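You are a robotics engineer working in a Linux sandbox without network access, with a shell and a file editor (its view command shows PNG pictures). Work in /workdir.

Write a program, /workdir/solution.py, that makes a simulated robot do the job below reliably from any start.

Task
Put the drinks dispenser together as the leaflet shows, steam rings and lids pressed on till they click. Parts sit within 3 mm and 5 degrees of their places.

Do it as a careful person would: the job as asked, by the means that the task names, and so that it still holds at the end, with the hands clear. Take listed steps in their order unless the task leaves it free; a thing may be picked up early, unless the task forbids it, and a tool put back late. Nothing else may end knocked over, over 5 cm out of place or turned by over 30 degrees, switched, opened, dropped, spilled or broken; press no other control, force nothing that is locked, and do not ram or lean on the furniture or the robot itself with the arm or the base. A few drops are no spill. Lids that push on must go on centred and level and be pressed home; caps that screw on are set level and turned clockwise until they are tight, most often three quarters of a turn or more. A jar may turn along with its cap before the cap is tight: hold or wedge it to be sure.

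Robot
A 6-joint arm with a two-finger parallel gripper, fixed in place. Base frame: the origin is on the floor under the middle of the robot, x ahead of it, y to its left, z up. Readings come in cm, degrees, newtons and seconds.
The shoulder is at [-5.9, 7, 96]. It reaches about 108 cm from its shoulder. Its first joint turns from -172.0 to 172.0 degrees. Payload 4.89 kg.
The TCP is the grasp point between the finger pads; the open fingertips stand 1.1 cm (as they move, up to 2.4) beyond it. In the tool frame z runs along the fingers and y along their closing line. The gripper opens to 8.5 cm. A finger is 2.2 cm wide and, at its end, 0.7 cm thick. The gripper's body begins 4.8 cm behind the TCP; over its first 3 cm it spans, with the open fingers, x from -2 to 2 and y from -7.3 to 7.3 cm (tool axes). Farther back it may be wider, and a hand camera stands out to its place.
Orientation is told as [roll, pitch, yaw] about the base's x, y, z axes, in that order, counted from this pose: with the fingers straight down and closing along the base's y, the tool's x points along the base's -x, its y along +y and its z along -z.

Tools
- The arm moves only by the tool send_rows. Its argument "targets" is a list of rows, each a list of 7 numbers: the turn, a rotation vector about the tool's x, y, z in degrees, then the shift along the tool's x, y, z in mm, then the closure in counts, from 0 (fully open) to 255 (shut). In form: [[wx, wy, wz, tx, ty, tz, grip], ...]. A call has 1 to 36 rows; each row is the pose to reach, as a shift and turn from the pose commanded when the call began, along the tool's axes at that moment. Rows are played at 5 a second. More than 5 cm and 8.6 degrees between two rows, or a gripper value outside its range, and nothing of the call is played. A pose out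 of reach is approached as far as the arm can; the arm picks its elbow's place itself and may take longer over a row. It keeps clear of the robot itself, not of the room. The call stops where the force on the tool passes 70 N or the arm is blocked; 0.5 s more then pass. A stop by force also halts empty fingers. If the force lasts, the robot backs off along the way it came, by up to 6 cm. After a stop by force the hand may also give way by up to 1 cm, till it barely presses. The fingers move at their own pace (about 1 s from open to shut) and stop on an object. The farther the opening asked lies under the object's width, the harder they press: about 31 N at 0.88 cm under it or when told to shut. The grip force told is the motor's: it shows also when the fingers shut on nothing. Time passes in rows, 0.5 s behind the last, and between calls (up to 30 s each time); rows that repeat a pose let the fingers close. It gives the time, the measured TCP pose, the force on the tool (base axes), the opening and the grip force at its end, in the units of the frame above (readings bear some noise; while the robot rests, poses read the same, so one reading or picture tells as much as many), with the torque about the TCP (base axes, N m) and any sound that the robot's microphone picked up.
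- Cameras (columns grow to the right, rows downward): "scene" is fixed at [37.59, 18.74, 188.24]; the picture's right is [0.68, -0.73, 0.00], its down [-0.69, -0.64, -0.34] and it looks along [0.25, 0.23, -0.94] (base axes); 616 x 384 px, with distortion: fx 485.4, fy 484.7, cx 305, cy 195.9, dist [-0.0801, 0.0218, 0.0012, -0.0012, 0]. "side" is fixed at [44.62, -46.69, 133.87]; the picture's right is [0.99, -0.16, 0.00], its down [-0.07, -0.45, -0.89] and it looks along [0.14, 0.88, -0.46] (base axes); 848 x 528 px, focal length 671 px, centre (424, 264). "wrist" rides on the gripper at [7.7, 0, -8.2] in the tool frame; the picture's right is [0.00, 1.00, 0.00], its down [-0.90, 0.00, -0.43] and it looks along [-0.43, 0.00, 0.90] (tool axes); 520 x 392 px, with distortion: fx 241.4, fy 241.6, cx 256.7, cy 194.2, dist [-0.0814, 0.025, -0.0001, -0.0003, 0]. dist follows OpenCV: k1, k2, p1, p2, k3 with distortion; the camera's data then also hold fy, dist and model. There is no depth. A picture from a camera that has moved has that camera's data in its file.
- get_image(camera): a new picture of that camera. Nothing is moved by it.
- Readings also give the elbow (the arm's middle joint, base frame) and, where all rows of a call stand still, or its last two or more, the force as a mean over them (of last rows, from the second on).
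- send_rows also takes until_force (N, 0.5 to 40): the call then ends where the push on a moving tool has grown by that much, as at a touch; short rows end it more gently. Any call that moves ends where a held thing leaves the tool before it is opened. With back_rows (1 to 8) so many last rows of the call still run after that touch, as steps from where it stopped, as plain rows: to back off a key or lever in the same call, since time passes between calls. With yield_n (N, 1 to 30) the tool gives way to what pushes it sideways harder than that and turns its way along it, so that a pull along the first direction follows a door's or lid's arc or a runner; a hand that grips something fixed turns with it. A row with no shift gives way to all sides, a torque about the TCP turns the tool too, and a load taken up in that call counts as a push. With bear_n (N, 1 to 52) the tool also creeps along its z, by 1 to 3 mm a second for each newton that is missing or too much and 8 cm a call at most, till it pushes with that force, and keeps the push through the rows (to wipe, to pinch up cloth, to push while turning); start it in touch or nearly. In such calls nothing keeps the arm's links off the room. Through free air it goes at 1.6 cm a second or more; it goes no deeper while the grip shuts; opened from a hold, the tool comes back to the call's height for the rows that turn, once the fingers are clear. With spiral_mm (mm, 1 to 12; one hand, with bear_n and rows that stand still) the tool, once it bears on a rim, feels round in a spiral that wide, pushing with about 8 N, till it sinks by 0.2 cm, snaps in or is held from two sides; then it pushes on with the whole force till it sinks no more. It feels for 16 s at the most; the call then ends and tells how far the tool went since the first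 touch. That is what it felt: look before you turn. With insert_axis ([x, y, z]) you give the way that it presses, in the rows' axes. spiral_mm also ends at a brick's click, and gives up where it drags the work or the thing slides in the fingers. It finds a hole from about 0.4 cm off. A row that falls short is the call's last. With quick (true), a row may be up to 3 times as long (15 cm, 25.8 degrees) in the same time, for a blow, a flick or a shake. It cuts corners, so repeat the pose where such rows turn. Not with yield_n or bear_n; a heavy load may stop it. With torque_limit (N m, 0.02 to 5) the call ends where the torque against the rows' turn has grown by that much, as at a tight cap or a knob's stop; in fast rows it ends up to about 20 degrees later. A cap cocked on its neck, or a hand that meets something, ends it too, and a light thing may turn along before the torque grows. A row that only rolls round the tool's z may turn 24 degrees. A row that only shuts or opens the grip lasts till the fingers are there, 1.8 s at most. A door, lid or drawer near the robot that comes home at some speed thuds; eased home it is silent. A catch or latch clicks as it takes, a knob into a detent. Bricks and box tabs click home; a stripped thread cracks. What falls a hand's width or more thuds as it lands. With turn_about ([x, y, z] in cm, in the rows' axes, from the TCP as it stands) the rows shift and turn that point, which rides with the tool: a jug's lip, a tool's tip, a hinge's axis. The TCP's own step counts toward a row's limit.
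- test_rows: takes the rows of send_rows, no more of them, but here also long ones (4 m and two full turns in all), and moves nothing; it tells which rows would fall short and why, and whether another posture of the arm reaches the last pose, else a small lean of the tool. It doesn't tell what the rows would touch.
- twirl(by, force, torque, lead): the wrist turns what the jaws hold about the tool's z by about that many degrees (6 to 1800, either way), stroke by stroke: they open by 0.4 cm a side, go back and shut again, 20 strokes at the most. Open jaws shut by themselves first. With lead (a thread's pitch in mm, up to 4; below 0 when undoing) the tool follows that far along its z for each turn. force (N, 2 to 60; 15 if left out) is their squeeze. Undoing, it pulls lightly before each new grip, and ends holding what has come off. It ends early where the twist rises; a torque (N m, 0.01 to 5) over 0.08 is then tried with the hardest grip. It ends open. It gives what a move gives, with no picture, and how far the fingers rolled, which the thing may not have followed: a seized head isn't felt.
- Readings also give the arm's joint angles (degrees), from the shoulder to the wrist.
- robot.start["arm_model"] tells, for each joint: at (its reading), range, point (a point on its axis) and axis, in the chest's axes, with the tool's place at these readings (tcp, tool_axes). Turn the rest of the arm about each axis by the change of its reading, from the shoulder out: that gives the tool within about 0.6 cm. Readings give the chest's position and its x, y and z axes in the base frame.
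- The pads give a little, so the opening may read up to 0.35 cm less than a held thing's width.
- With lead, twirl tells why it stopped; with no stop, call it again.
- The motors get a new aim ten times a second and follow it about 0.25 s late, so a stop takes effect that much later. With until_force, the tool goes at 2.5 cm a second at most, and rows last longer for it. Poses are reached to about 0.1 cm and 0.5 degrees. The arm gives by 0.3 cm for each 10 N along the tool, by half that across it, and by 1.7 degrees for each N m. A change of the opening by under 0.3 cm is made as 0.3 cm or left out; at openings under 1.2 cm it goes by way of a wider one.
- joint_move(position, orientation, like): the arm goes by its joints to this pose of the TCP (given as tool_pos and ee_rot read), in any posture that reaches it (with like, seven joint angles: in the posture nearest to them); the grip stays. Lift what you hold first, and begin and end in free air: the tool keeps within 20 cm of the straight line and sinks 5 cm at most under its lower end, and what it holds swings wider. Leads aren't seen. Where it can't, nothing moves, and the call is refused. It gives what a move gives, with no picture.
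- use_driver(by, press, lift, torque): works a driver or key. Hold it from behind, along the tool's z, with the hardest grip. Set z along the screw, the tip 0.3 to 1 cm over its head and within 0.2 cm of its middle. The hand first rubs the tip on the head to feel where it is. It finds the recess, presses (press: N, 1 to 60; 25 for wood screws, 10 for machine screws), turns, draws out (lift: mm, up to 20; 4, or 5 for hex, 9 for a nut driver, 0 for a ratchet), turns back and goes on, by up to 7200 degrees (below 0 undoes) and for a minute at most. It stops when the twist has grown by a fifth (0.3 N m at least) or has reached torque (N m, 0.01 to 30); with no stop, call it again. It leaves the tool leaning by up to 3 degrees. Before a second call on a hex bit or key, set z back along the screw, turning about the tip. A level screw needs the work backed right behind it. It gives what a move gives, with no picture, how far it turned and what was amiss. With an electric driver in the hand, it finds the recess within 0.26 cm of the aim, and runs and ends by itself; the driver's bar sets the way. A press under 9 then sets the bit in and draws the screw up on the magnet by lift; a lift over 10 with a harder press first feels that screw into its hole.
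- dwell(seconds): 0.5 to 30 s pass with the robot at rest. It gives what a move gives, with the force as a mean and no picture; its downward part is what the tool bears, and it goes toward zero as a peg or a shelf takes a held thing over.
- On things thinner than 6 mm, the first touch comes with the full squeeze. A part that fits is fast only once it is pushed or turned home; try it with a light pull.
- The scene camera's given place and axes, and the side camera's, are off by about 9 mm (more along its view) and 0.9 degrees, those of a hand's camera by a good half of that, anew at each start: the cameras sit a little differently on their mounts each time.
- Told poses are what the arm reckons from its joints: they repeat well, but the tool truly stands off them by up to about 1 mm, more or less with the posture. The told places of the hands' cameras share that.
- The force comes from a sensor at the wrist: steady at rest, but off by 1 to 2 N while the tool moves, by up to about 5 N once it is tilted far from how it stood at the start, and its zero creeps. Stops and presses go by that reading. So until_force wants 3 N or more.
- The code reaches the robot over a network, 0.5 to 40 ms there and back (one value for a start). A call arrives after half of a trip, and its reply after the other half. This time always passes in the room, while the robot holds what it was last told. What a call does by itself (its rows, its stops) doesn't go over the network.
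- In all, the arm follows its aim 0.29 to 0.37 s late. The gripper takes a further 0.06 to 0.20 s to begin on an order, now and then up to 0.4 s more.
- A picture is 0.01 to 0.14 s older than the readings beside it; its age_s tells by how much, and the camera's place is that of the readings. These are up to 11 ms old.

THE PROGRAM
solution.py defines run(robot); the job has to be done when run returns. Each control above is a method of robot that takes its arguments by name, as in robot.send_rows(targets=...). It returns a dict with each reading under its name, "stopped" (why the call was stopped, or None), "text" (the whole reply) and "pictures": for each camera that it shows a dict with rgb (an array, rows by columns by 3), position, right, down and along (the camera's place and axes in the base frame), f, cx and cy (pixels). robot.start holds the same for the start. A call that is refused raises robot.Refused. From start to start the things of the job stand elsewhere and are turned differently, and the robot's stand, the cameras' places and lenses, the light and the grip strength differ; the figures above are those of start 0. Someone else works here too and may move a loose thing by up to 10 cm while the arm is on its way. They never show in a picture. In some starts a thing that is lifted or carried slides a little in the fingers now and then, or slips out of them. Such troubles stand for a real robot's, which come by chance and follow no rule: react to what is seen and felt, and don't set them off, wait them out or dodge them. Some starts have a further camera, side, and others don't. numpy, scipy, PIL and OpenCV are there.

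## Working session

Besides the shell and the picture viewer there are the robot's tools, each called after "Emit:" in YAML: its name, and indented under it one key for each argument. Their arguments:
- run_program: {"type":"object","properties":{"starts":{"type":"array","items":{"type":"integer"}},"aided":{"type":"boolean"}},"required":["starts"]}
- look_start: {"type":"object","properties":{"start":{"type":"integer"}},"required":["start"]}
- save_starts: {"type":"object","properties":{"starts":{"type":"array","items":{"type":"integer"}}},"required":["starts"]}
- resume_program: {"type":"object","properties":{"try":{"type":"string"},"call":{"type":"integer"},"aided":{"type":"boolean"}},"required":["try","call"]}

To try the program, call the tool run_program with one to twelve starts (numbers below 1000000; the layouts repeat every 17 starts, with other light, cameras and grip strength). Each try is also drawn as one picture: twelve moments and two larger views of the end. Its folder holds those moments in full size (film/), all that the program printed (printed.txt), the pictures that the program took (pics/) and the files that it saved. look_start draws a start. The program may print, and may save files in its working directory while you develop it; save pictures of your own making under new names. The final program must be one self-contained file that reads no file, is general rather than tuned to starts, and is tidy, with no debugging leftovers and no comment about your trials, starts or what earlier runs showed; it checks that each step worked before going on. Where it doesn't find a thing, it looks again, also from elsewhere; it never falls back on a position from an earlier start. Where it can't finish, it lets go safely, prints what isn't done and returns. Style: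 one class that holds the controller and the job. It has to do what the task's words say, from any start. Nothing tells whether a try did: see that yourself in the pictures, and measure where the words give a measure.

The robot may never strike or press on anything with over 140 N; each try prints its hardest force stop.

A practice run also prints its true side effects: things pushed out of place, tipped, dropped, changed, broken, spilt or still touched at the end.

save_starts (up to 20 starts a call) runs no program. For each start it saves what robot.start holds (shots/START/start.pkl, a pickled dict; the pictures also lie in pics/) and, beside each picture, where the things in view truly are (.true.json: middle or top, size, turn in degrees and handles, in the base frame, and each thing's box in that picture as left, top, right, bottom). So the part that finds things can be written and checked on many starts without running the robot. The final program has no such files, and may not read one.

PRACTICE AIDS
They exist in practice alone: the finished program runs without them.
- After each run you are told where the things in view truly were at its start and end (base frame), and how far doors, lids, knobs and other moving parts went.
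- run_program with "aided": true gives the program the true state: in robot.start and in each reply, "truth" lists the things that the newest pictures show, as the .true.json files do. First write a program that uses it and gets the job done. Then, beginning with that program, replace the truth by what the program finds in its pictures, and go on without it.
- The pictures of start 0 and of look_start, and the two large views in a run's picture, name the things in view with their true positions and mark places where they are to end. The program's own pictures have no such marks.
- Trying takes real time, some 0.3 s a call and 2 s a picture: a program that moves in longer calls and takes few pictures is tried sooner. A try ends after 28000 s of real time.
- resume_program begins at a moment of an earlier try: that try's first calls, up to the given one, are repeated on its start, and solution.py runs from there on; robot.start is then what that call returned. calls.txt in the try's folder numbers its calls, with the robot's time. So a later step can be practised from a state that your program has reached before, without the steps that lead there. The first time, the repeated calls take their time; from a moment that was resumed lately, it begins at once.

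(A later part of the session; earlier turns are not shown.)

View /tmp/a.png

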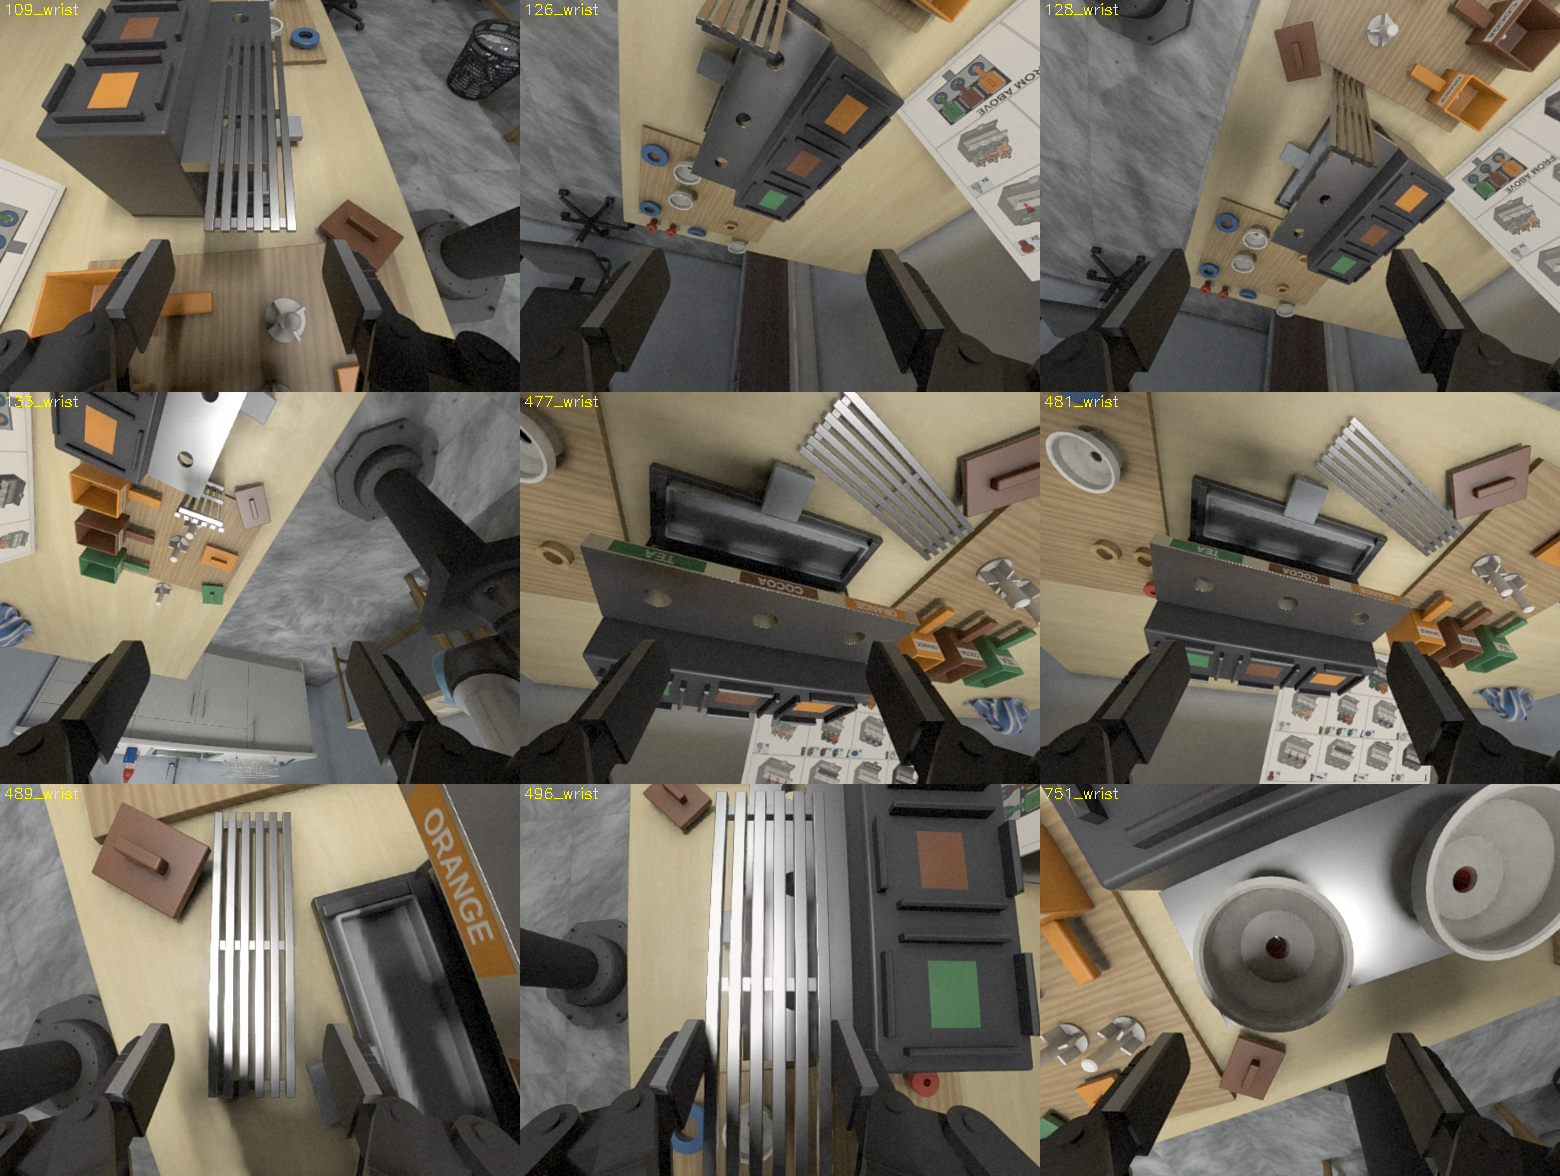

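```bash
cd /workdir && wc -l src/*.py && cat dev/cfg.json && cat src/e_job.py
```

```text
   174 src/a_geometry.py
   179 src/b_shapes.py
   518 src/c_vision.py
   355 src/d_planning.py
   719 src/e_job.py
  1945 total
{"stop":20,"errors":30,"keep":1,"verbose":0,"drop":0.25}


# ---------------------------------------------------------------- the controller and the job

SQUEEZE = 0.9
TOUCH, PRESSES = 5, (28, 38)
PERCHES = (SHELF_Z, TOP_Z + 0.3, FLOOR_Z + 1.5, TOP_Z + 3, TOP_Z + 7)
PROUD = 0.2
RUBS = [(x, 0, 0) for x in (0, 0, 0.15, 0.3, 0.3, 0.15, 0, -0.15, -0.3, -0.3, -0.15, 0)]
WANTED = ([(CANISTER, colour, 1) for colour in FLAVOURS[::-1]] + [(LID, colour, 1) for colour in FLAVOURS[::-1]]
          + [(RING, "blue", 3), (NOZZLE, "red", 3), (PAN, "grey", 1), (GRID, "grey", 1), (FUNNEL, "white", 3),
             (STIRRER, "white", 3)])


def paced(path):
    """The rows for a fine path: as long as rows may be, easing in and out."""
    far, swing = gaps(path)
    travel = np.concatenate([[0], np.cumsum(np.maximum(far / 4.6, swing / 7.8))])
    ramp = np.arange(1, int(travel[-1] + 3.6))
    speeds = np.minimum(1, 0.4 * np.minimum(ramp, ramp[::-1]))
    stops = np.interp(np.cumsum(speeds) / speeds.sum() * travel[-1], travel, np.arange(len(path)))
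    return [blend(path[i], path[i + 1], [stop - i])[0] for stop in stops for i in [min(int(stop), len(path) - 2)]]


class Assembler:
    """Drives the arm, keeps a model of the table up to date and works through the leaflet.

    A step that goes amiss raises RuntimeError; the hand is then freed and the step is begun again.
    """

    def __init__(self, robot):
        self.robot = robot
        shoulder = np.add(robot.start["chest position"], robot.start["arm_model"]["point"][0])
        self.room = SimpleNamespace(shoulder=shoulder, table=SimpleNamespace(level=-np.inf), body=None, fixed=[], loose=[])
        self.correction, self.gains, self.blur = np.eye(4), None, None
        self.opening, self.held, self.fallen, self.flavours = FULL_OPENING, None, None, FLAVOURS
        self.seated, self.barred, self.clicked = [], [], False
        self.note(robot.start)
        self.aim = self.pose

    @property
    def things(self):
        return self.room.fixed + self.room.loose

    def covers(self, *left_out):
        """The things that may hide others."""
        return [thing for thing in without(self.things, *left_out) if thing.shape is not BOARD]

    # ------------------------------------------------------------ moving

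    def note(self, reply):
        turned = Rotation.from_euler("xyz", reply["ee_rot"], degrees=True).as_matrix()
        self.reply, self.pose, self.width = reply, frame(turned @ FINGERS_DOWN, reply["tool_pos"]), reply["gripper_width"]
        self.clicked |= any(row.startswith("heard") and ("snap" in row or "click" in row) for row in reply["text"].split("\n"))

    def play(self, poses, **options):
        """Sends tool poses as rows. Tells whether all of them were played."""
        closure, played = float(np.clip(255 * (1 - self.opening / FULL_OPENING), 0, 255)), True
        while played and len(poses):
            steps = untwist(inverse(self.aim) @ np.array(poses[:36]))
            count = 1 + int(np.cumprod(np.degrees(norm(np.diff(steps[:, 3:], axis=0))) < 8.5).sum())
            rows = [[*np.degrees(step[3:]).tolist(), *(10 * step[:3]).tolist(), closure] for step in steps[:count]]
            self.note(self.robot.send_rows(targets=rows, **options))
            played = not (self.reply["stopped"] or "out of reach" in self.reply["text"] or "bear_n" in options)
            self.aim, poses = poses[count - 1] if played else self.pose, poses[count:]
            if self.held and (self.width < self.opening + 0.3 or "left the tool" in self.reply["text"]):
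                part = self.fallen = self.held
                self.held, part.pose, part.flat, part.match = None, self.pose @ part.in_hand, False, 0
                raise RuntimeError("the part slipped out")
        return played

    def set_opening(self, opening):
        opening = min(opening, FULL_OPENING)
        if opening != self.opening:
            self.opening = opening
            self.play([self.aim] * 2)

    def steady(self):
        """Takes out what is left between the arm's aim and its pose."""
        far, swing = gaps(np.array([self.pose, self.aim]))
        if far[0] > 0.05 or swing[0] > 0.25:
            target, self.aim = self.aim, self.pose
            self.play([target] * 2)

    def slide(self, *poses, step=1.2):
        """Goes straight through the poses."""
        return self.play(line(self.aim, *poses, step=step)[1:])

    def feel(self, *poses, step=0.45, force=TOUCH):
        """Goes straight through the poses and stops at a touch. Gives how far short of the last one it ended."""
        self.play(line(self.aim, *poses, step=step)[1:], until_force=force)
        return norm(poses[-1][:3, 3] - self.pose[:3, 3])

    def travel(self, target, opening=None):
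        """Goes by a free way to a pose in free air, and arrives with this opening."""
        if opening is not None:
            self.set_opening(min(opening, self.opening))
        load = moved(self.held.in_hand, some(self.held.shape.rim, 150)) if self.held else ()
        legs = route(self.room, self.aim, target, self.width, without(self.things, self.held), load)
        if legs is None:
            raise RuntimeError("no free way")
        rows = [self.aim, *(pose for leg in legs for pose in paced(leg)), target, target]
        played = self.play(rows[1:])
        if played and norm(self.pose[:3, 3] - target[:3, 3]) > 0.5:
            self.steady()
        if not played or norm(self.pose[:3, 3] - target[:3, 3]) > 0.5:
            passed = np.argmin([norm(pose[:3, 3] - self.pose[:3, 3]) for pose in rows])
            self.slide(*rows[max(passed - 3, 0):max(passed, 1)][::-1])
            raise RuntimeError("stopped on the way")
        if opening is not None:
            self.set_opening(opening)

    # ------------------------------------------------------------ looking

    def picture(self):
        return self.robot.get_image(camera="wrist")["pictures"]["wrist"], self.width

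    def develop(self, pictures):
        views = [make_view(picture, width, self.correction) for picture, width in pictures]
        if self.gains is None:
            self.gains, self.blur = white_balance(views), excess_blur(views)
        for view in views:
            classify(view, self.gains)
            sharpen(view, self.blur)
        return views

    def snap(self):
        return self.develop([self.picture()])

    def pictures_from(self, poses):
        pictures = []
        for pose in poses:
            with suppress(RuntimeError, self.robot.Refused):
                self.travel(pose, None if self.held else FULL_OPENING)
                pictures.append(self.picture())
        return pictures

    def pictures_of(self, place, away, count):
        return self.pictures_from(viewpoints(self.room, self.aim, place, away, count, self.things))

    def watched_place(self):
        """Where the scene camera looks, a little under the shoulder's height."""
        scene = self.robot.start["pictures"]["scene"]
        eye, along = np.array(scene["position"]), np.array(scene["along"])
        return eye + along * (self.room.shoulder[2] - 20 - eye[2]) / along[2]

    def survey(self, turn_number):
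        """Pictures from two arcs over the table; each turn takes them from other places."""
        ahead = self.watched_place() - self.room.shoulder
        yaws = np.degrees(np.arctan2(ahead[1], ahead[0])) + np.linspace(-40, 40, 6) * (1, 1.2, 0.8)[turn_number % 3]
        poses = np.array([shift(self.room.shoulder + 11 * Z) @ turn(Z, yaw) @ shift(reach * X) @ turn(Z, roll) @ frame(FINGERS_DOWN)
                          for reach, arc in ((62, yaws), (82, yaws[::-1])) for yaw in arc
                          for roll in [(0, 70, -70)[turn_number % 3]]])
        return self.pictures_from(poses[reachable(posture(poses, self.room.shoulder))])

    def search_table(self, shape, colour, views, count, level=None):
        table = self.room.table
        return search(shape, colour, views, self.covers(), table, table.low, table.high, count, level)

    def map_table(self, body, views):
        """Notes the body, the table, and the leaflet on its stand."""
        room = self.room
        room.body, room.fixed, room.table = body, [body], find_table(views, body)
        room.fixed += self.search_table(LEAFLET, "paper", views, 1, room.table.level + 0.5)

    def take_stock(self):
        """Finds the body, sets the hand's camera right on it, and then finds all else."""
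        room, pictures, centre = self.room, [], self.watched_place()
        for turn_number in range(3):
            pictures += self.survey(turn_number)
            views = self.develop(pictures)
            body = find_body(views, centre - (65, 65, 0), centre + (65, 65, 25))
            if body and body.match > 0.4:
                break
        else:
            return False
        self.map_table(body, views)
        close = self.pictures_of(body.pose[:3, 3] + 13 * Z, 26, 7)
        for views in (close, close + pictures, close + pictures):
            views = self.develop(views)
            fitted, self.correction = calibrate(body, views, self.correction)
            body.pose = fitted.pose
        self.map_table(body, views)
        room.table.boards = find_boards(views, self.covers(), room.table)
        for turn_number in (1, 2, 3):
            for shape, colour, count in WANTED:
                count -= len(self.loose_parts(shape, colour))
                room.loose += self.search_table(shape, colour, views, count) if count else []
            sure = [part for part in room.loose if part.match > CONFIRMED]
            if turn_number == 3 or len(sure) == sum(count for _, _, count in WANTED):
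                break
            room.loose = sure
            views += self.develop(self.survey(turn_number))
        room.fixed += room.table.boards + find_holders(views, room.table.boards, self.covers())
        patches = moved(body.pose, np.array([lattice((x - 1, SEAT_Y - 1, TOP_Z), (x + 1, SEAT_Y + 1, TOP_Z), 1) for x in LANES]))
        shares = {colour: votes(views, patches, colour, []).mean(1) for colour in FLAVOURS}
        self.flavours = max(permutations(FLAVOURS), key=lambda order: sum(shares[c][i] for i, c in enumerate(order)))
        return True

    def loose_parts(self, shape, colour):
        return [part for part in self.room.loose if part.shape is shape and part.colour == colour]

    def refit(self, thing, views):
        """The thing as it shows in the views, near where it was thought to be."""
        others = self.covers(thing) + [put(board, shift(-0.25 * Z) @ board.pose) for board in self.room.table.boards]

        def fitted(*spread):
            return better(*(judge(fit(thing, views, others, springs(spread), reaches), views, others)
                            for reaches in ((2, 2, 1.5, 1.5), (8, 6, 4, 3, 2, 1.5, 1.5))), margin=0.02)

        if len(views) == 1:
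            return fitted(1, 1, 0.005, 0.03, 0.03, 10) if thing.flat else fitted(0.3, 0.3, 0.08, 3, 3, 8)
        seen = [fitted(1, 1, 0.005, 0.03, 0.03, 10)] if thing.flat else []
        if not seen or seen[0].match < SURE + 0.1:
            seen.append(settle(fitted(1, 1, 0.5, 8, 8, 15), views, others, self.room.table))
        return better(seen[0], seen[-1], margin=0.03)

    def place_body(self, pose):
        change = pose @ inverse(self.room.body.pose)
        self.room.body.pose = pose
        for part in self.seated:
            part.pose = change @ part.pose

    def refit_body(self, views):
        """Brings the body, and what is seated on it, up to date. Gives it as seen, judged by what shows best of it."""
        group = [self.room.body] + [part for part in self.seated if part.shape in (CANISTER, LID)]
        others = self.covers(*group)

        def fitted(spread, reaches):
            things = fit_together(group, views, others, springs(spread), reaches)
            return put(max((judge(t, views, others + without(things, t)) for t in things), key=lambda t: t.evidence), things[0].pose)

        seen = fitted((0.1, 0.1, 0.03, 0.03, 0.03, 0.3), (4, 3, 2, 1.5, 1.5))
        if seen.match < SURE:
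            seen = better(seen, fitted((2, 2, 0.03, 0.03, 0.03, 6), (20, 14, 10, 7, 5, 3, 2, 1.5, 1.5)))
        seen.found = seen.match > CONFIRMED or seen.evidence > 4
        if seen.found:
            self.place_body(seen.pose)
        return seen

    def locate_body(self, count=2):
        """Looks at the body from a safe distance. If it isn't there, searches round its place for it or for a canister on it.

        Gives the views in which it was found.
        """
        body, place, views = self.room.body, middle(self.room.body), []
        self.place_body(stood(body.pose, self.room.table.level))
        for away, more in ((32, count), (42, 5)):
            views += self.develop(self.pictures_of(place + 5 * Z, away, more))
            if views and self.refit_body(views).found:
                return views
        if not views:
            return views
        found = [find_body(views, place + (-30, -30, 5), place + (30, 30, 10))]
        found += [put(seen, seen.pose @ inverse(part.step.home)) for part in self.seated if part.shape is CANISTER
                  for seen in search(CANISTER, part.colour, views, [], self.room.table, place[:2] - 30, place[:2] + 30, 1, lowest(part))]
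        best = max(filter(None, found), key=lambda thing: thing.match, default=None)
        if best and best.match > CONFIRMED:
            self.place_body(stood(best.pose, self.room.table.level))
        return views if self.refit_body(views).found else []

    def adopt(self, thing, seen):
        thing.pose, thing.flat, thing.match = seen.pose, seen.flat, seen.match

    def hunt(self, shape, colour, views, things, low, high):
        """Such parts as may lie between two corners on the table, or else may have fallen onto the body."""
        table, around = self.room.table, moved(self.room.body.pose, corners(BODY.bounds))[:, :2]
        found = search(shape, colour, views, things, table, low, high, 1)
        for height in PERCHES:
            if all(thing.match < SURE for thing in found):
                found += search(shape, colour, views, things, table, around.min(0), around.max(0), 1, table.level + height)
        return found

    def follow_neighbours(self, part, views):
        """Brings the loose things round the part up to date; one that has left its place is sought nearby."""
        for other in without(self.room.loose, part):
            place = middle(other)
            if norm(place - middle(part)) > part.shape.radius + other.shape.radius + 10:
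                continue
            seen = judge(put(other, other.pose), views, self.covers(other), 3)
            if len(views) > 1 or seen.evidence < 0:
                seen = self.refit(other, views)
                if seen.evidence < -0.5:
< truncated lines 292-425 >
... @ part.in_hand))[2] - part.shape.middle[2]
            if not self.can_follow(way) or step.press and deeper > 0.3:
                break
            if self.lead_in(step, way):
                return True
            self.slide(shift(max(way[1, 2, 3] - self.aim[2, 3], 0) * Z) @ self.aim, step=0.6)
            self.feel(way[0])
        return False

    def base_of(self, step):
        """The seated part that takes the part of this step, if any."""
        return next((part for part in self.seated if part.shape is BASES.get(step.shape.name)
                     and norm(part.step.home[:2, 3] - step.home[:2, 3]) < 1), None)

    def seat_offset(self, step, views):
        """How the seated part that takes this one has used its play, in the body's frame."""
        base = self.base_of(step)
        if base is None:
            return np.eye(4)
        others = self.covers(base)
        seen = fit(base, views, others, springs((0.08, 0.08, 0.02, 0.1, 0.1, 1)), (4, 3, 2, 1.5, 1.5))
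        if judge(seen, views, others).match > LIKELY:
            base.pose = seen.pose
        off = inverse(self.room.body.pose) @ base.pose
        return shift(*off[:2, 3], 0) @ turn(Z, 0 if base.shape.round else heading(off)) @ shift(*-step.home[:2, 3], 0)

    def lead_in(self, step, way):
        """Follows the tool's way by touch, feels round where the part catches, and presses those parts that click."""
        if self.feel(way[0], way[1]) > 0.3:
            return False
        self.steady()
        if step.shape is PAN:
            return self.slide_in(way)
        short = self.feel(shift(-0.1 * Z) @ way[-1], step=0.25 if step.shape is STIRRER else 0.15)
        slack = 0.45 if step.press or step.shape is GRID else 0.25
        if short < slack or step.shape is GRID:
            return short < slack
        self.play([self.aim] * 5, bear_n=8, spiral_mm=3, insert_axis=(-Z @ self.pose[:3, :3]).tolist())
        self.play([self.aim] * 3, bear_n=1)
        return self.feel(shift(*self.pose[:2, 3] - way[-1][:2, 3], -0.1) @ way[-1], step=0.15) < slack

    def slide_in(self, way):
        """Lowers the pan between its rails, slides it up to the back of the bay and eases it off that."""
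        across, ahead = self.room.body.pose[:3, :2].T
        for aside in (0, 0.17, -0.17, 0.34, -0.34):
            above, down, home = shift(aside * across) @ way[1:]
            if self.feel(above, down, step=0.15) < 0.25:
                short = self.feel(home, shift(0.5 * ahead) @ home, step=0.1)
                self.slide(shift(-0.12 * ahead) @ self.aim)
                return short < 0.7
            self.slide(above)
        return False

    def press_on(self, part):
        """Presses on the part's top with both fingertips, harder if need be. Tells whether it has clicked."""
        tool, opening = self.pushing_pose(part, shift(0.6 * Z) @ part.pose[None].repeat(2, 0))
        touch, above = part.pose @ tool, shift(0.6 * Z) @ part.pose @ tool
        self.travel(backing(above)[-2], opening)
        self.steady()
        for force in PRESSES:
            if self.feel(above) < 0.3:
                self.feel(shift(-2.2 * Z) @ touch, step=0.15, force=force)
                self.slide(above, step=0.6)
            if self.clicked:
                break
        self.slide(backing(above)[-1])
        return self.clicked

    def pushing_pose(self, part, way):
        """The handiest tool pose, in the part's frame, and the opening for pushing it along a way."""
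        pushes = part.shape.pushes
        costs = grip_costs(self.room, pushes, way, 0, self.room.fixed, without(self.room.loose, part))
        if costs.min() > 20:
            raise RuntimeError("no room to push the part")
        costs += angle_between((way[-1] @ pushes.grips)[..., :3, 0], self.aim[:3, 0]) / 60
        kind, spin = np.unravel_index(costs.argmin(), costs.shape)
        return pushes.grips[kind, spin], pushes.widths[kind]

    def push_grid(self, grid, step):
        """Slides the grid back along the pan with the fingertips, steering it so that its ribs drop in.

        Then feels its height, and works it to and fro where it stands proud.
        """
        body = self.room.body
        way = np.array([body.pose @ step.home, shift(-1.2 * body.pose[:3, 1]) @ body.pose @ step.way[-1] @ shift(0, 0, -0.5)])
        tool, opening = self.pushing_pose(grid, way)
        self.travel(backing(way[1] @ tool)[-2], opening)
        self.steady()
        views = self.snap()
        self.refit_body(views)
        home = body.pose @ self.seat_offset(step, views) @ step.home
        seen = self.refit(grid, views)
        x, y, _ = (inverse(home) @ (seen if seen.match > CONFIRMED else grid).pose)[:3, 3]
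        start, *pushes, above, down = home @ frame(place=[(x, y - 1, 0), (x, y, 0), (0, 0.4 * y, 0.15), (0, 0.35, 0.3),
                                                          (0, 0.1, 1), (0, 0.4, 1), (0, 0.4, -0.4)]) @ tool
        grid.match = 0
        if self.feel(start) < 0.3:
            if self.feel(*pushes[:-1], step=0.15) < 0.6:
                self.slide(pushes[-1], above, step=0.3)
                self.feel(down, step=0.1)
                if (inverse(self.pose) @ home @ shift(0, -2.8, 0.92))[2, 3] - fingertip(opening) > PROUD:
                    self.play(frame(place=np.array(RUBS) @ home[:3, :3].T) @ self.aim, bear_n=4,
                              insert_axis=(-Z @ self.aim[:3, :3]).tolist())
                self.slide(above, step=0.3)
                start = above
            else:
                self.slide(start)
            grid.pose = frame(grid.pose[:3, :3], home[:3, 3])
        self.slide(backing(start)[-1])

    def fetch(self, part, way=None):
        """Picks the part up for its way, after putting aside what blocks that. Gives the move that it was taken for."""
        for _ in range(5):
            move = choose_move(self.room, part, way, self.barred)
            if move is None:
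                break
            if way is None or not move.blockers:
                self.grasp(part, move)
                self.slide(shift(4 * Z) @ self.aim, step=0.8)
                return move
            self.put_aside(move.blockers[0])
        part.match = 0
        raise RuntimeError("no grip on the part")

    def put_aside(self, part):
        self.confirm(part)
        self.park(self.fetch(part).way)

    def free_hand(self):
        """Sets down whatever is held: on a free place if there is a way to one, else where it was taken from."""
        part = self.held
        if part:
            single = SimpleNamespace(grips=(part.shape.spins @ inverse(part.in_hand))[None], widths=np.array([self.width]))
            others = without(self.things, part)
            places = parking_places(self.room, part.shape, others, part.shape.rests)
            costs = np.array([grip_costs(self.room, single, rising(place), PICK_PLAY, others, [])[0] for place in places])
            way = rising(part.taken)
            if np.isfinite(costs.min(initial=np.inf)):
                place, spin = np.unravel_index(costs.argmin(), costs.shape)
                way = rising(places[place] @ single.grips[0, spin])
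            self.travel(way[0])
            self.set_down(way)
            part.flat = False

    # ------------------------------------------------------------ the job

    def bring_body_in_reach(self, steps, lift):
        """Moves the body, just clear of the table or on it, where the arm couldn't work on it as it stands."""
        body = self.room.body
        move = body_move(self.room, steps)
        if move is None:
            return True
        for blocker in move.blockers:
            self.put_aside(blocker)
        self.grasp(body, move)
        start, end = np.array([body.pose, move.way[-1]]) @ move.grip
        self.slide(shift(lift * Z) @ start, step=0.2)
        self.slide(shift(lift * Z) @ end, step=0.5)
        self.slide(end, step=0.15)
        self.let_go(move.width + PICK_PLAY)
        self.locate_body()
        return False

    def next_part(self, step):
        """The part that is to go in next, checked by sight: one that has been begun with, else the nearest.

        If none is known, searches the whole table and follows up the best find, even a faint one.
        """
        room, known, found = self.room, self.loose_parts(step.shape, step.colour), []
        if known:
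            home = (room.body.pose @ step.home)[:3, 3]
            part = min(known, key=lambda part: norm(middle(part) - home) - 100 * (part.step is step))
            self.confirm(part)
            return part
        for turn_number in range(3):
            if all(part.match < CONFIRMED for part in found):
                found += self.hunt(step.shape, step.colour, self.develop(self.survey(turn_number)), self.covers(),
                                   room.table.low, room.table.high)
        if not found:
            raise LookupError("the part is nowhere to be seen")
        part = max(found, key=lambda part: part.match)
        room.loose.append(part)
        self.locate(part, FAINT)
        return part

    def is_home(self, part, step):
        """Whether the part sits in its place, or, if it is to be pressed on, lies ready for that."""
        off = inverse(self.room.body.pose @ step.home) @ part.pose
        swing = angle_between(off[:3, 2], Z)
        if not part.shape.round:
            swing = max(swing, angle_between(off[:3, 0], part.shape.spins[:, :3, 0]).min())
        apart = moved(off, part.shape.middle[None])[0] - part.shape.middle
        apart[2] -= np.clip(apart[2], 0, 0.25 * step.press)
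        return norm(apart) < 0.28 and swing < 4

    def lies_on_pan(self, grid, step):
        off = inverse(self.room.body.pose @ step.home) @ grid.pose
        return grid.shape is GRID and abs(off[0, 0]) > 0.98 and (abs(off[:3, 3] - (0, -2, 0.3)) < (1, 2.5, 0.8)).all()

    def check_seat(self, part, step):
        """Looks where the part has come to lie, and from more sides if that isn't plainly its place."""
        views = self.snap()
        for more in (0, 3):
            views += self.develop(self.pictures_of(middle(part), 22, more)) if more else []
            self.refit_body(views)
            seen = self.refit(part, views)
            if seen.match > LIKELY and self.is_home(seen, step):
                return self.adopt(part, seen)
        self.locate(part)

    def work_on(self, step):
        """One move toward the end of a step."""
        self.free_hand()
        room, part = self.room, self.next_part(step)
        part.step = step
        if not self.is_home(part, step):
            part.clicked = False
            if not self.lies_on_pan(part, step):
                move = self.fetch(part, room.body.pose @ step.way)
                if not move.final:
                    return self.park(move.way)
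                if not self.insert(step, move):
                    raise RuntimeError("the part didn't go in")
                self.let_go(move.width + RELEASE_PLAY)
                part.flat = False
                if step.shape is not GRID:
                    part.pose = room.body.pose @ step.home @ move.spin
            if step.shape is GRID:
                self.push_grid(part, step)
            self.check_seat(part, step)
        if step.press and self.is_home(part, step):
            part.clicked |= self.press_on(part)
            self.clicked = False
            if not part.clicked:
                self.locate(part)
        if self.is_home(part, step):
            room.loose, room.fixed, self.seated = without(room.loose, part), room.fixed + [part], self.seated + [part]

    def look_over(self):
        """Looks at the whole dispenser, from the top down. Parts that have left their places count as loose again."""
        room, views = self.room, self.locate_body(4 if self.seated else 2)
        for part in self.seated[::-1] if views else ():
            if not any(self.base_of(other.step) is part for other in self.seated):
                part.flat = False
                here, there = (judge(t, views, self.covers(part), 3) for t in (put(part, part.pose), self.refit(part, views)))
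                if here.evidence < -0.6 or there.match > max(SURE, here.match + 0.15) and norm(middle(there) - middle(here)) > 0.5:
                    part.match = 0
                    room.loose, room.fixed, self.seated = room.loose + [part], without(room.fixed, part), without(self.seated, part)

    def open_steps(self, steps):
        return [step for step in steps if not any(part.step is step for part in self.seated)]

    def advance(self, steps):
        """Works on the first open step, or looks the work over if there is none. Tells whether all is done."""
        if self.open_steps(steps):
            self.work_on(self.open_steps(steps)[0])
            return False
        self.look_over()
        return not self.open_steps(steps)

    def persist(self, work, tries):
        """Repeats the work until it is done, or until so many tries have seated no further part."""
        most, left = len(self.seated), tries
        while left:
            try:
                if work():
                    return
            except (RuntimeError, self.robot.Refused):
                for remedy in [self.locate_body] * bool(self.held) + [self.free_hand, self.look_over, self.find_fallen]:
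                    with suppress(RuntimeError, self.robot.Refused):
                        remedy()
            except LookupError:
                return
            most, left = max(most, len(self.seated)), tries if len(self.seated) > most else left - 1

    def assemble(self):
        """Does the job. Gives the names of what isn't done."""
        if not self.take_stock():
            return ["everything, as the dispenser's body wasn't found"]
        steps = leaflet_steps(self.flavours)
        for lift in (1.1, 0):
            self.persist(partial(self.bring_body_in_reach, steps, lift), 4)
        self.persist(partial(self.advance, steps), 16)
        return ([f"{step.colour} {step.shape.name}" for step in self.open_steps(steps)]
                + [f"the click of a {part.shape.name}" for part in self.seated if part.step.press and not part.clicked])

    def finish(self):
        """Leaves the hand empty, open and well above the work."""
        with suppress(RuntimeError, self.robot.Refused):
            self.free_hand()
        with suppress(RuntimeError, self.robot.Refused):
            if self.held:
                self.feel(shift((self.room.table.level - self.aim[2, 3]) * Z) @ self.aim)
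                self.let_go(self.width + PICK_PLAY)
            q = posture(self.pose, self.room.shoulder)
            self.travel(arm_frames(np.array([q[0], 50, 38, 0, np.pi / 2, q[5]]), self.room.shoulder)[0], FULL_OPENING)


def run(robot):
    assembler = Assembler(robot)
    left = assembler.assemble()
    assembler.finish()
    print("Not done: " + ", ".join(left) if left else "The dispenser is assembled.")
```

```bash
cd /workdir && sed -n 285,430p src/e_job.py
```

```text
                    seen = max([seen] + search(other.shape, other.colour, views, self.covers(other), self.room.table,
                                               place[:2] - 13, place[:2] + 13, 1), key=lambda t: t.match)
                if seen.match > SURE:
                    self.adopt(other, seen)

    def locate(self, part, least=CONFIRMED - 0.06):
        """Brings the part and its neighbours up to date; where it isn't found, looks farther afield."""
        room, place = self.room, middle(part)
        views = self.develop(self.pictures_of(place, 17 + 0.8 * part.shape.radius, 2))
        self.follow_neighbours(part, views)
        seen, others = self.refit(part, views) if views else judge(part, [], []), self.covers(part)
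        level = support(room.table, place[None])[0] if lowest(part) < room.table.level + 1.8 else lowest(part)
        if seen.match < SURE + 0.08 or part.shape in (GRID, RING):
            seen = max(seen, recognise(part.shape, part.colour, views, others, room.table, place, level), key=lambda t: t.evidence)
        if seen.match < CONFIRMED:
            views += self.develop(self.pictures_of(place, 30, 4))
            if not views:
                raise RuntimeError("no sight of the part")
            seen = max(seen, self.refit(part, views), key=lambda t: t.match)
        if seen.match < CONFIRMED:
            found = self.hunt(part.shape, part.colour, views, others, place[:2] - 20, place[:2] + 20)
            seen = better(seen, max(found, key=lambda t: t.match, default=seen))
        if seen.match < least:
            room.loose = without(room.loose, part)
            raise RuntimeError("part not found")
        self.adopt(part, seen)

    def confirm(self, part):
        """Takes a close look at the part, unless it is small and surely stands upright, and another if it has moved."""
        if part.match < SURE or not part.flat or tilt(part) > 3 or part.shape in (PAN, GRID):
            place = middle(part)
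            self.locate(part)
            if norm(middle(part) - place) > 3:
                self.locate(part)

    def find_fallen(self):
        """Looks where a loose part that has slipped out has come to lie."""
        part, self.fallen = self.fallen, None
        if any(part is other for other in self.room.loose):
            self.locate(part)

    # ------------------------------------------------------------ handling

    def grasp(self, part, move):
        """Closes the fingers on the part, after a last look at it."""
        self.travel(backing(part.pose @ move.grip)[-1], move.width + PICK_PLAY)
        self.steady()
        views = self.snap()
        if part is self.room.body:
            self.refit_body(views)
        else:
            seen = judge(self.refit(part, views), views, self.covers(part), by_colour=False)
            least, part.match = np.clip(0.7 * part.match, FAINT, LIKELY), 0
            if seen.match < least or norm(middle(seen) - middle(part)) > 0.6:
                self.barred.append(part.pose @ move.grip)
                raise RuntimeError("the part isn't where it was")
            self.follow_neighbours(part, views)
            if len(in_the_way(self.room, rising(part.pose), move.grip, self.width - 0.3,
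                              without(self.room.loose, part))) > len(move.blockers):
                raise RuntimeError("something has come in the way")
            part.pose = seen.pose
        way = backing(part.pose @ move.grip)
        if self.feel(way[-1] @ shift(0, 0, 0.5), way[0]) < 0.25:
            self.steady()
            self.set_opening(max(move.width - SQUEEZE, 0))
            if -0.45 < self.width - move.width < 0.3:
                self.held, self.clicked = part, False
                part.in_hand, part.taken = inverse(move.grip), way[0]
                return
        self.barred.append(way[0])
        self.let_go(move.width + PICK_PLAY)
        raise RuntimeError("no hold on the part")

    def let_go(self, opening):
        """Opens the fingers and draws the hand back."""
        if self.held:
            self.held.pose, self.held = self.pose @ self.held.in_hand, None
        self.set_opening(opening)
        self.play([*line(self.aim, back := backing(self.aim)[-1], step=1.2)[1:], back])

    def sight_hold(self):
        """Measures in one picture how the held part sits in the fingers and where the body is. Gives that view."""
        self.steady()
        part, views, axes = self.held, self.snap(), self.pose[:3, :3]
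        part.pose = self.pose @ part.in_hand

        def fitted(start, spread, reaches):
            return judge(fit(put(part, start), views, [], springs(spread, axes), reaches), views, [], by_colour=False)

        seen = fitted(part.pose, (0.08, 0.03, 0.04, 0.2, 0.4, 0.3), (4, 3, 2, 1.5, 1.5))
        if seen.match < SURE + 0.1:
            pivot = self.pose @ shift(0, 0, fingertip(self.width) - 0.6)
            starts = [shift(-drop * Z) @ pivot @ turn(Y, swing) @ inverse(pivot) @ part.pose
                      for drop in (0, 0.5, 1.3, 2.2) for swing in (0, -11, 11, -24, 24)]
            slid = max((fitted(start, (0.5, 0.03, 0.5, 0.3, 8, 0.5), (14, 10, 7, 5, 3, 2, 1.5, 1.5)) for start in starts),
                       key=lambda thing: thing.match)
            seen = better(seen, slid) if slid.match > CONFIRMED else seen
        if seen.match > LIKELY:
            part.pose, part.in_hand = seen.pose, inverse(self.pose) @ seen.pose
        if self.refit_body(views).evidence < -2:
            raise RuntimeError("the body isn't where it was")
        return views

    def can_follow(self, way):
        """Whether the hand can go along these tool poses, with what it holds, and touch nothing."""
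        poses = np.concatenate([line(*way, step=1.0), backing(way[-1])])
        return (np.isfinite(awkwardness(self.room, poses).max())
                and clearance(self.room, poses, self.width, without(self.things, self.held)).min() > -0.1)

    def set_down(self, way):
        """Lowers the held part by touch along tool poses, and lets it go."""
        if self.feel(way[-2]) < 0.3:
            self.feel(shift(-0.12 * Z) @ way[-1], step=0.15)
        self.let_go(self.width + PICK_PLAY)

    def park(self, way):
        """Sets the held part down at the end of its way."""
        part = self.held
        self.travel(way[0] @ inverse(part.in_hand))
        self.sight_hold()
        if not self.can_follow(way @ inverse(part.in_hand)):
            raise RuntimeError("the part has turned in the fingers")
        self.set_down(way @ inverse(part.in_hand))
        part.pose, part.flat = way[-1], True

    def insert(self, step, move):
        """Leads the held part home, unless it has slid too far into the fingers for that. Tells whether it got there."""
        part, body = self.held, self.room.body
        self.travel(body.pose @ step.way[0] @ move.spin @ inverse(part.in_hand))
        for _ in range(3):
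            views = self.sight_hold()
            way = body.pose @ self.seat_offset(step, views) @ step.way @ move.spin @ inverse(part.in_hand)
            deeper = middle(put(part, move.grip @ part.in_hand))[2] - part.shape.middle[2]
            if not self.can_follow(way) or step.press and deeper > 0.3:
                break
            if self.lead_in(step, way):
                return True
            self.slide(shift(max(way[1, 2, 3] - self.aim[2, 3], 0) * Z) @ self.aim, step=0.6)
            self.feel(way[0])
        return False

    def base_of(self, step):
        """The seated part that takes the part of this step, if any."""
        return next((part for part in self.seated if part.shape is BASES.get(step.shape.name)
                     and norm(part.step.home[:2, 3] - step.home[:2, 3]) < 1), None)
```

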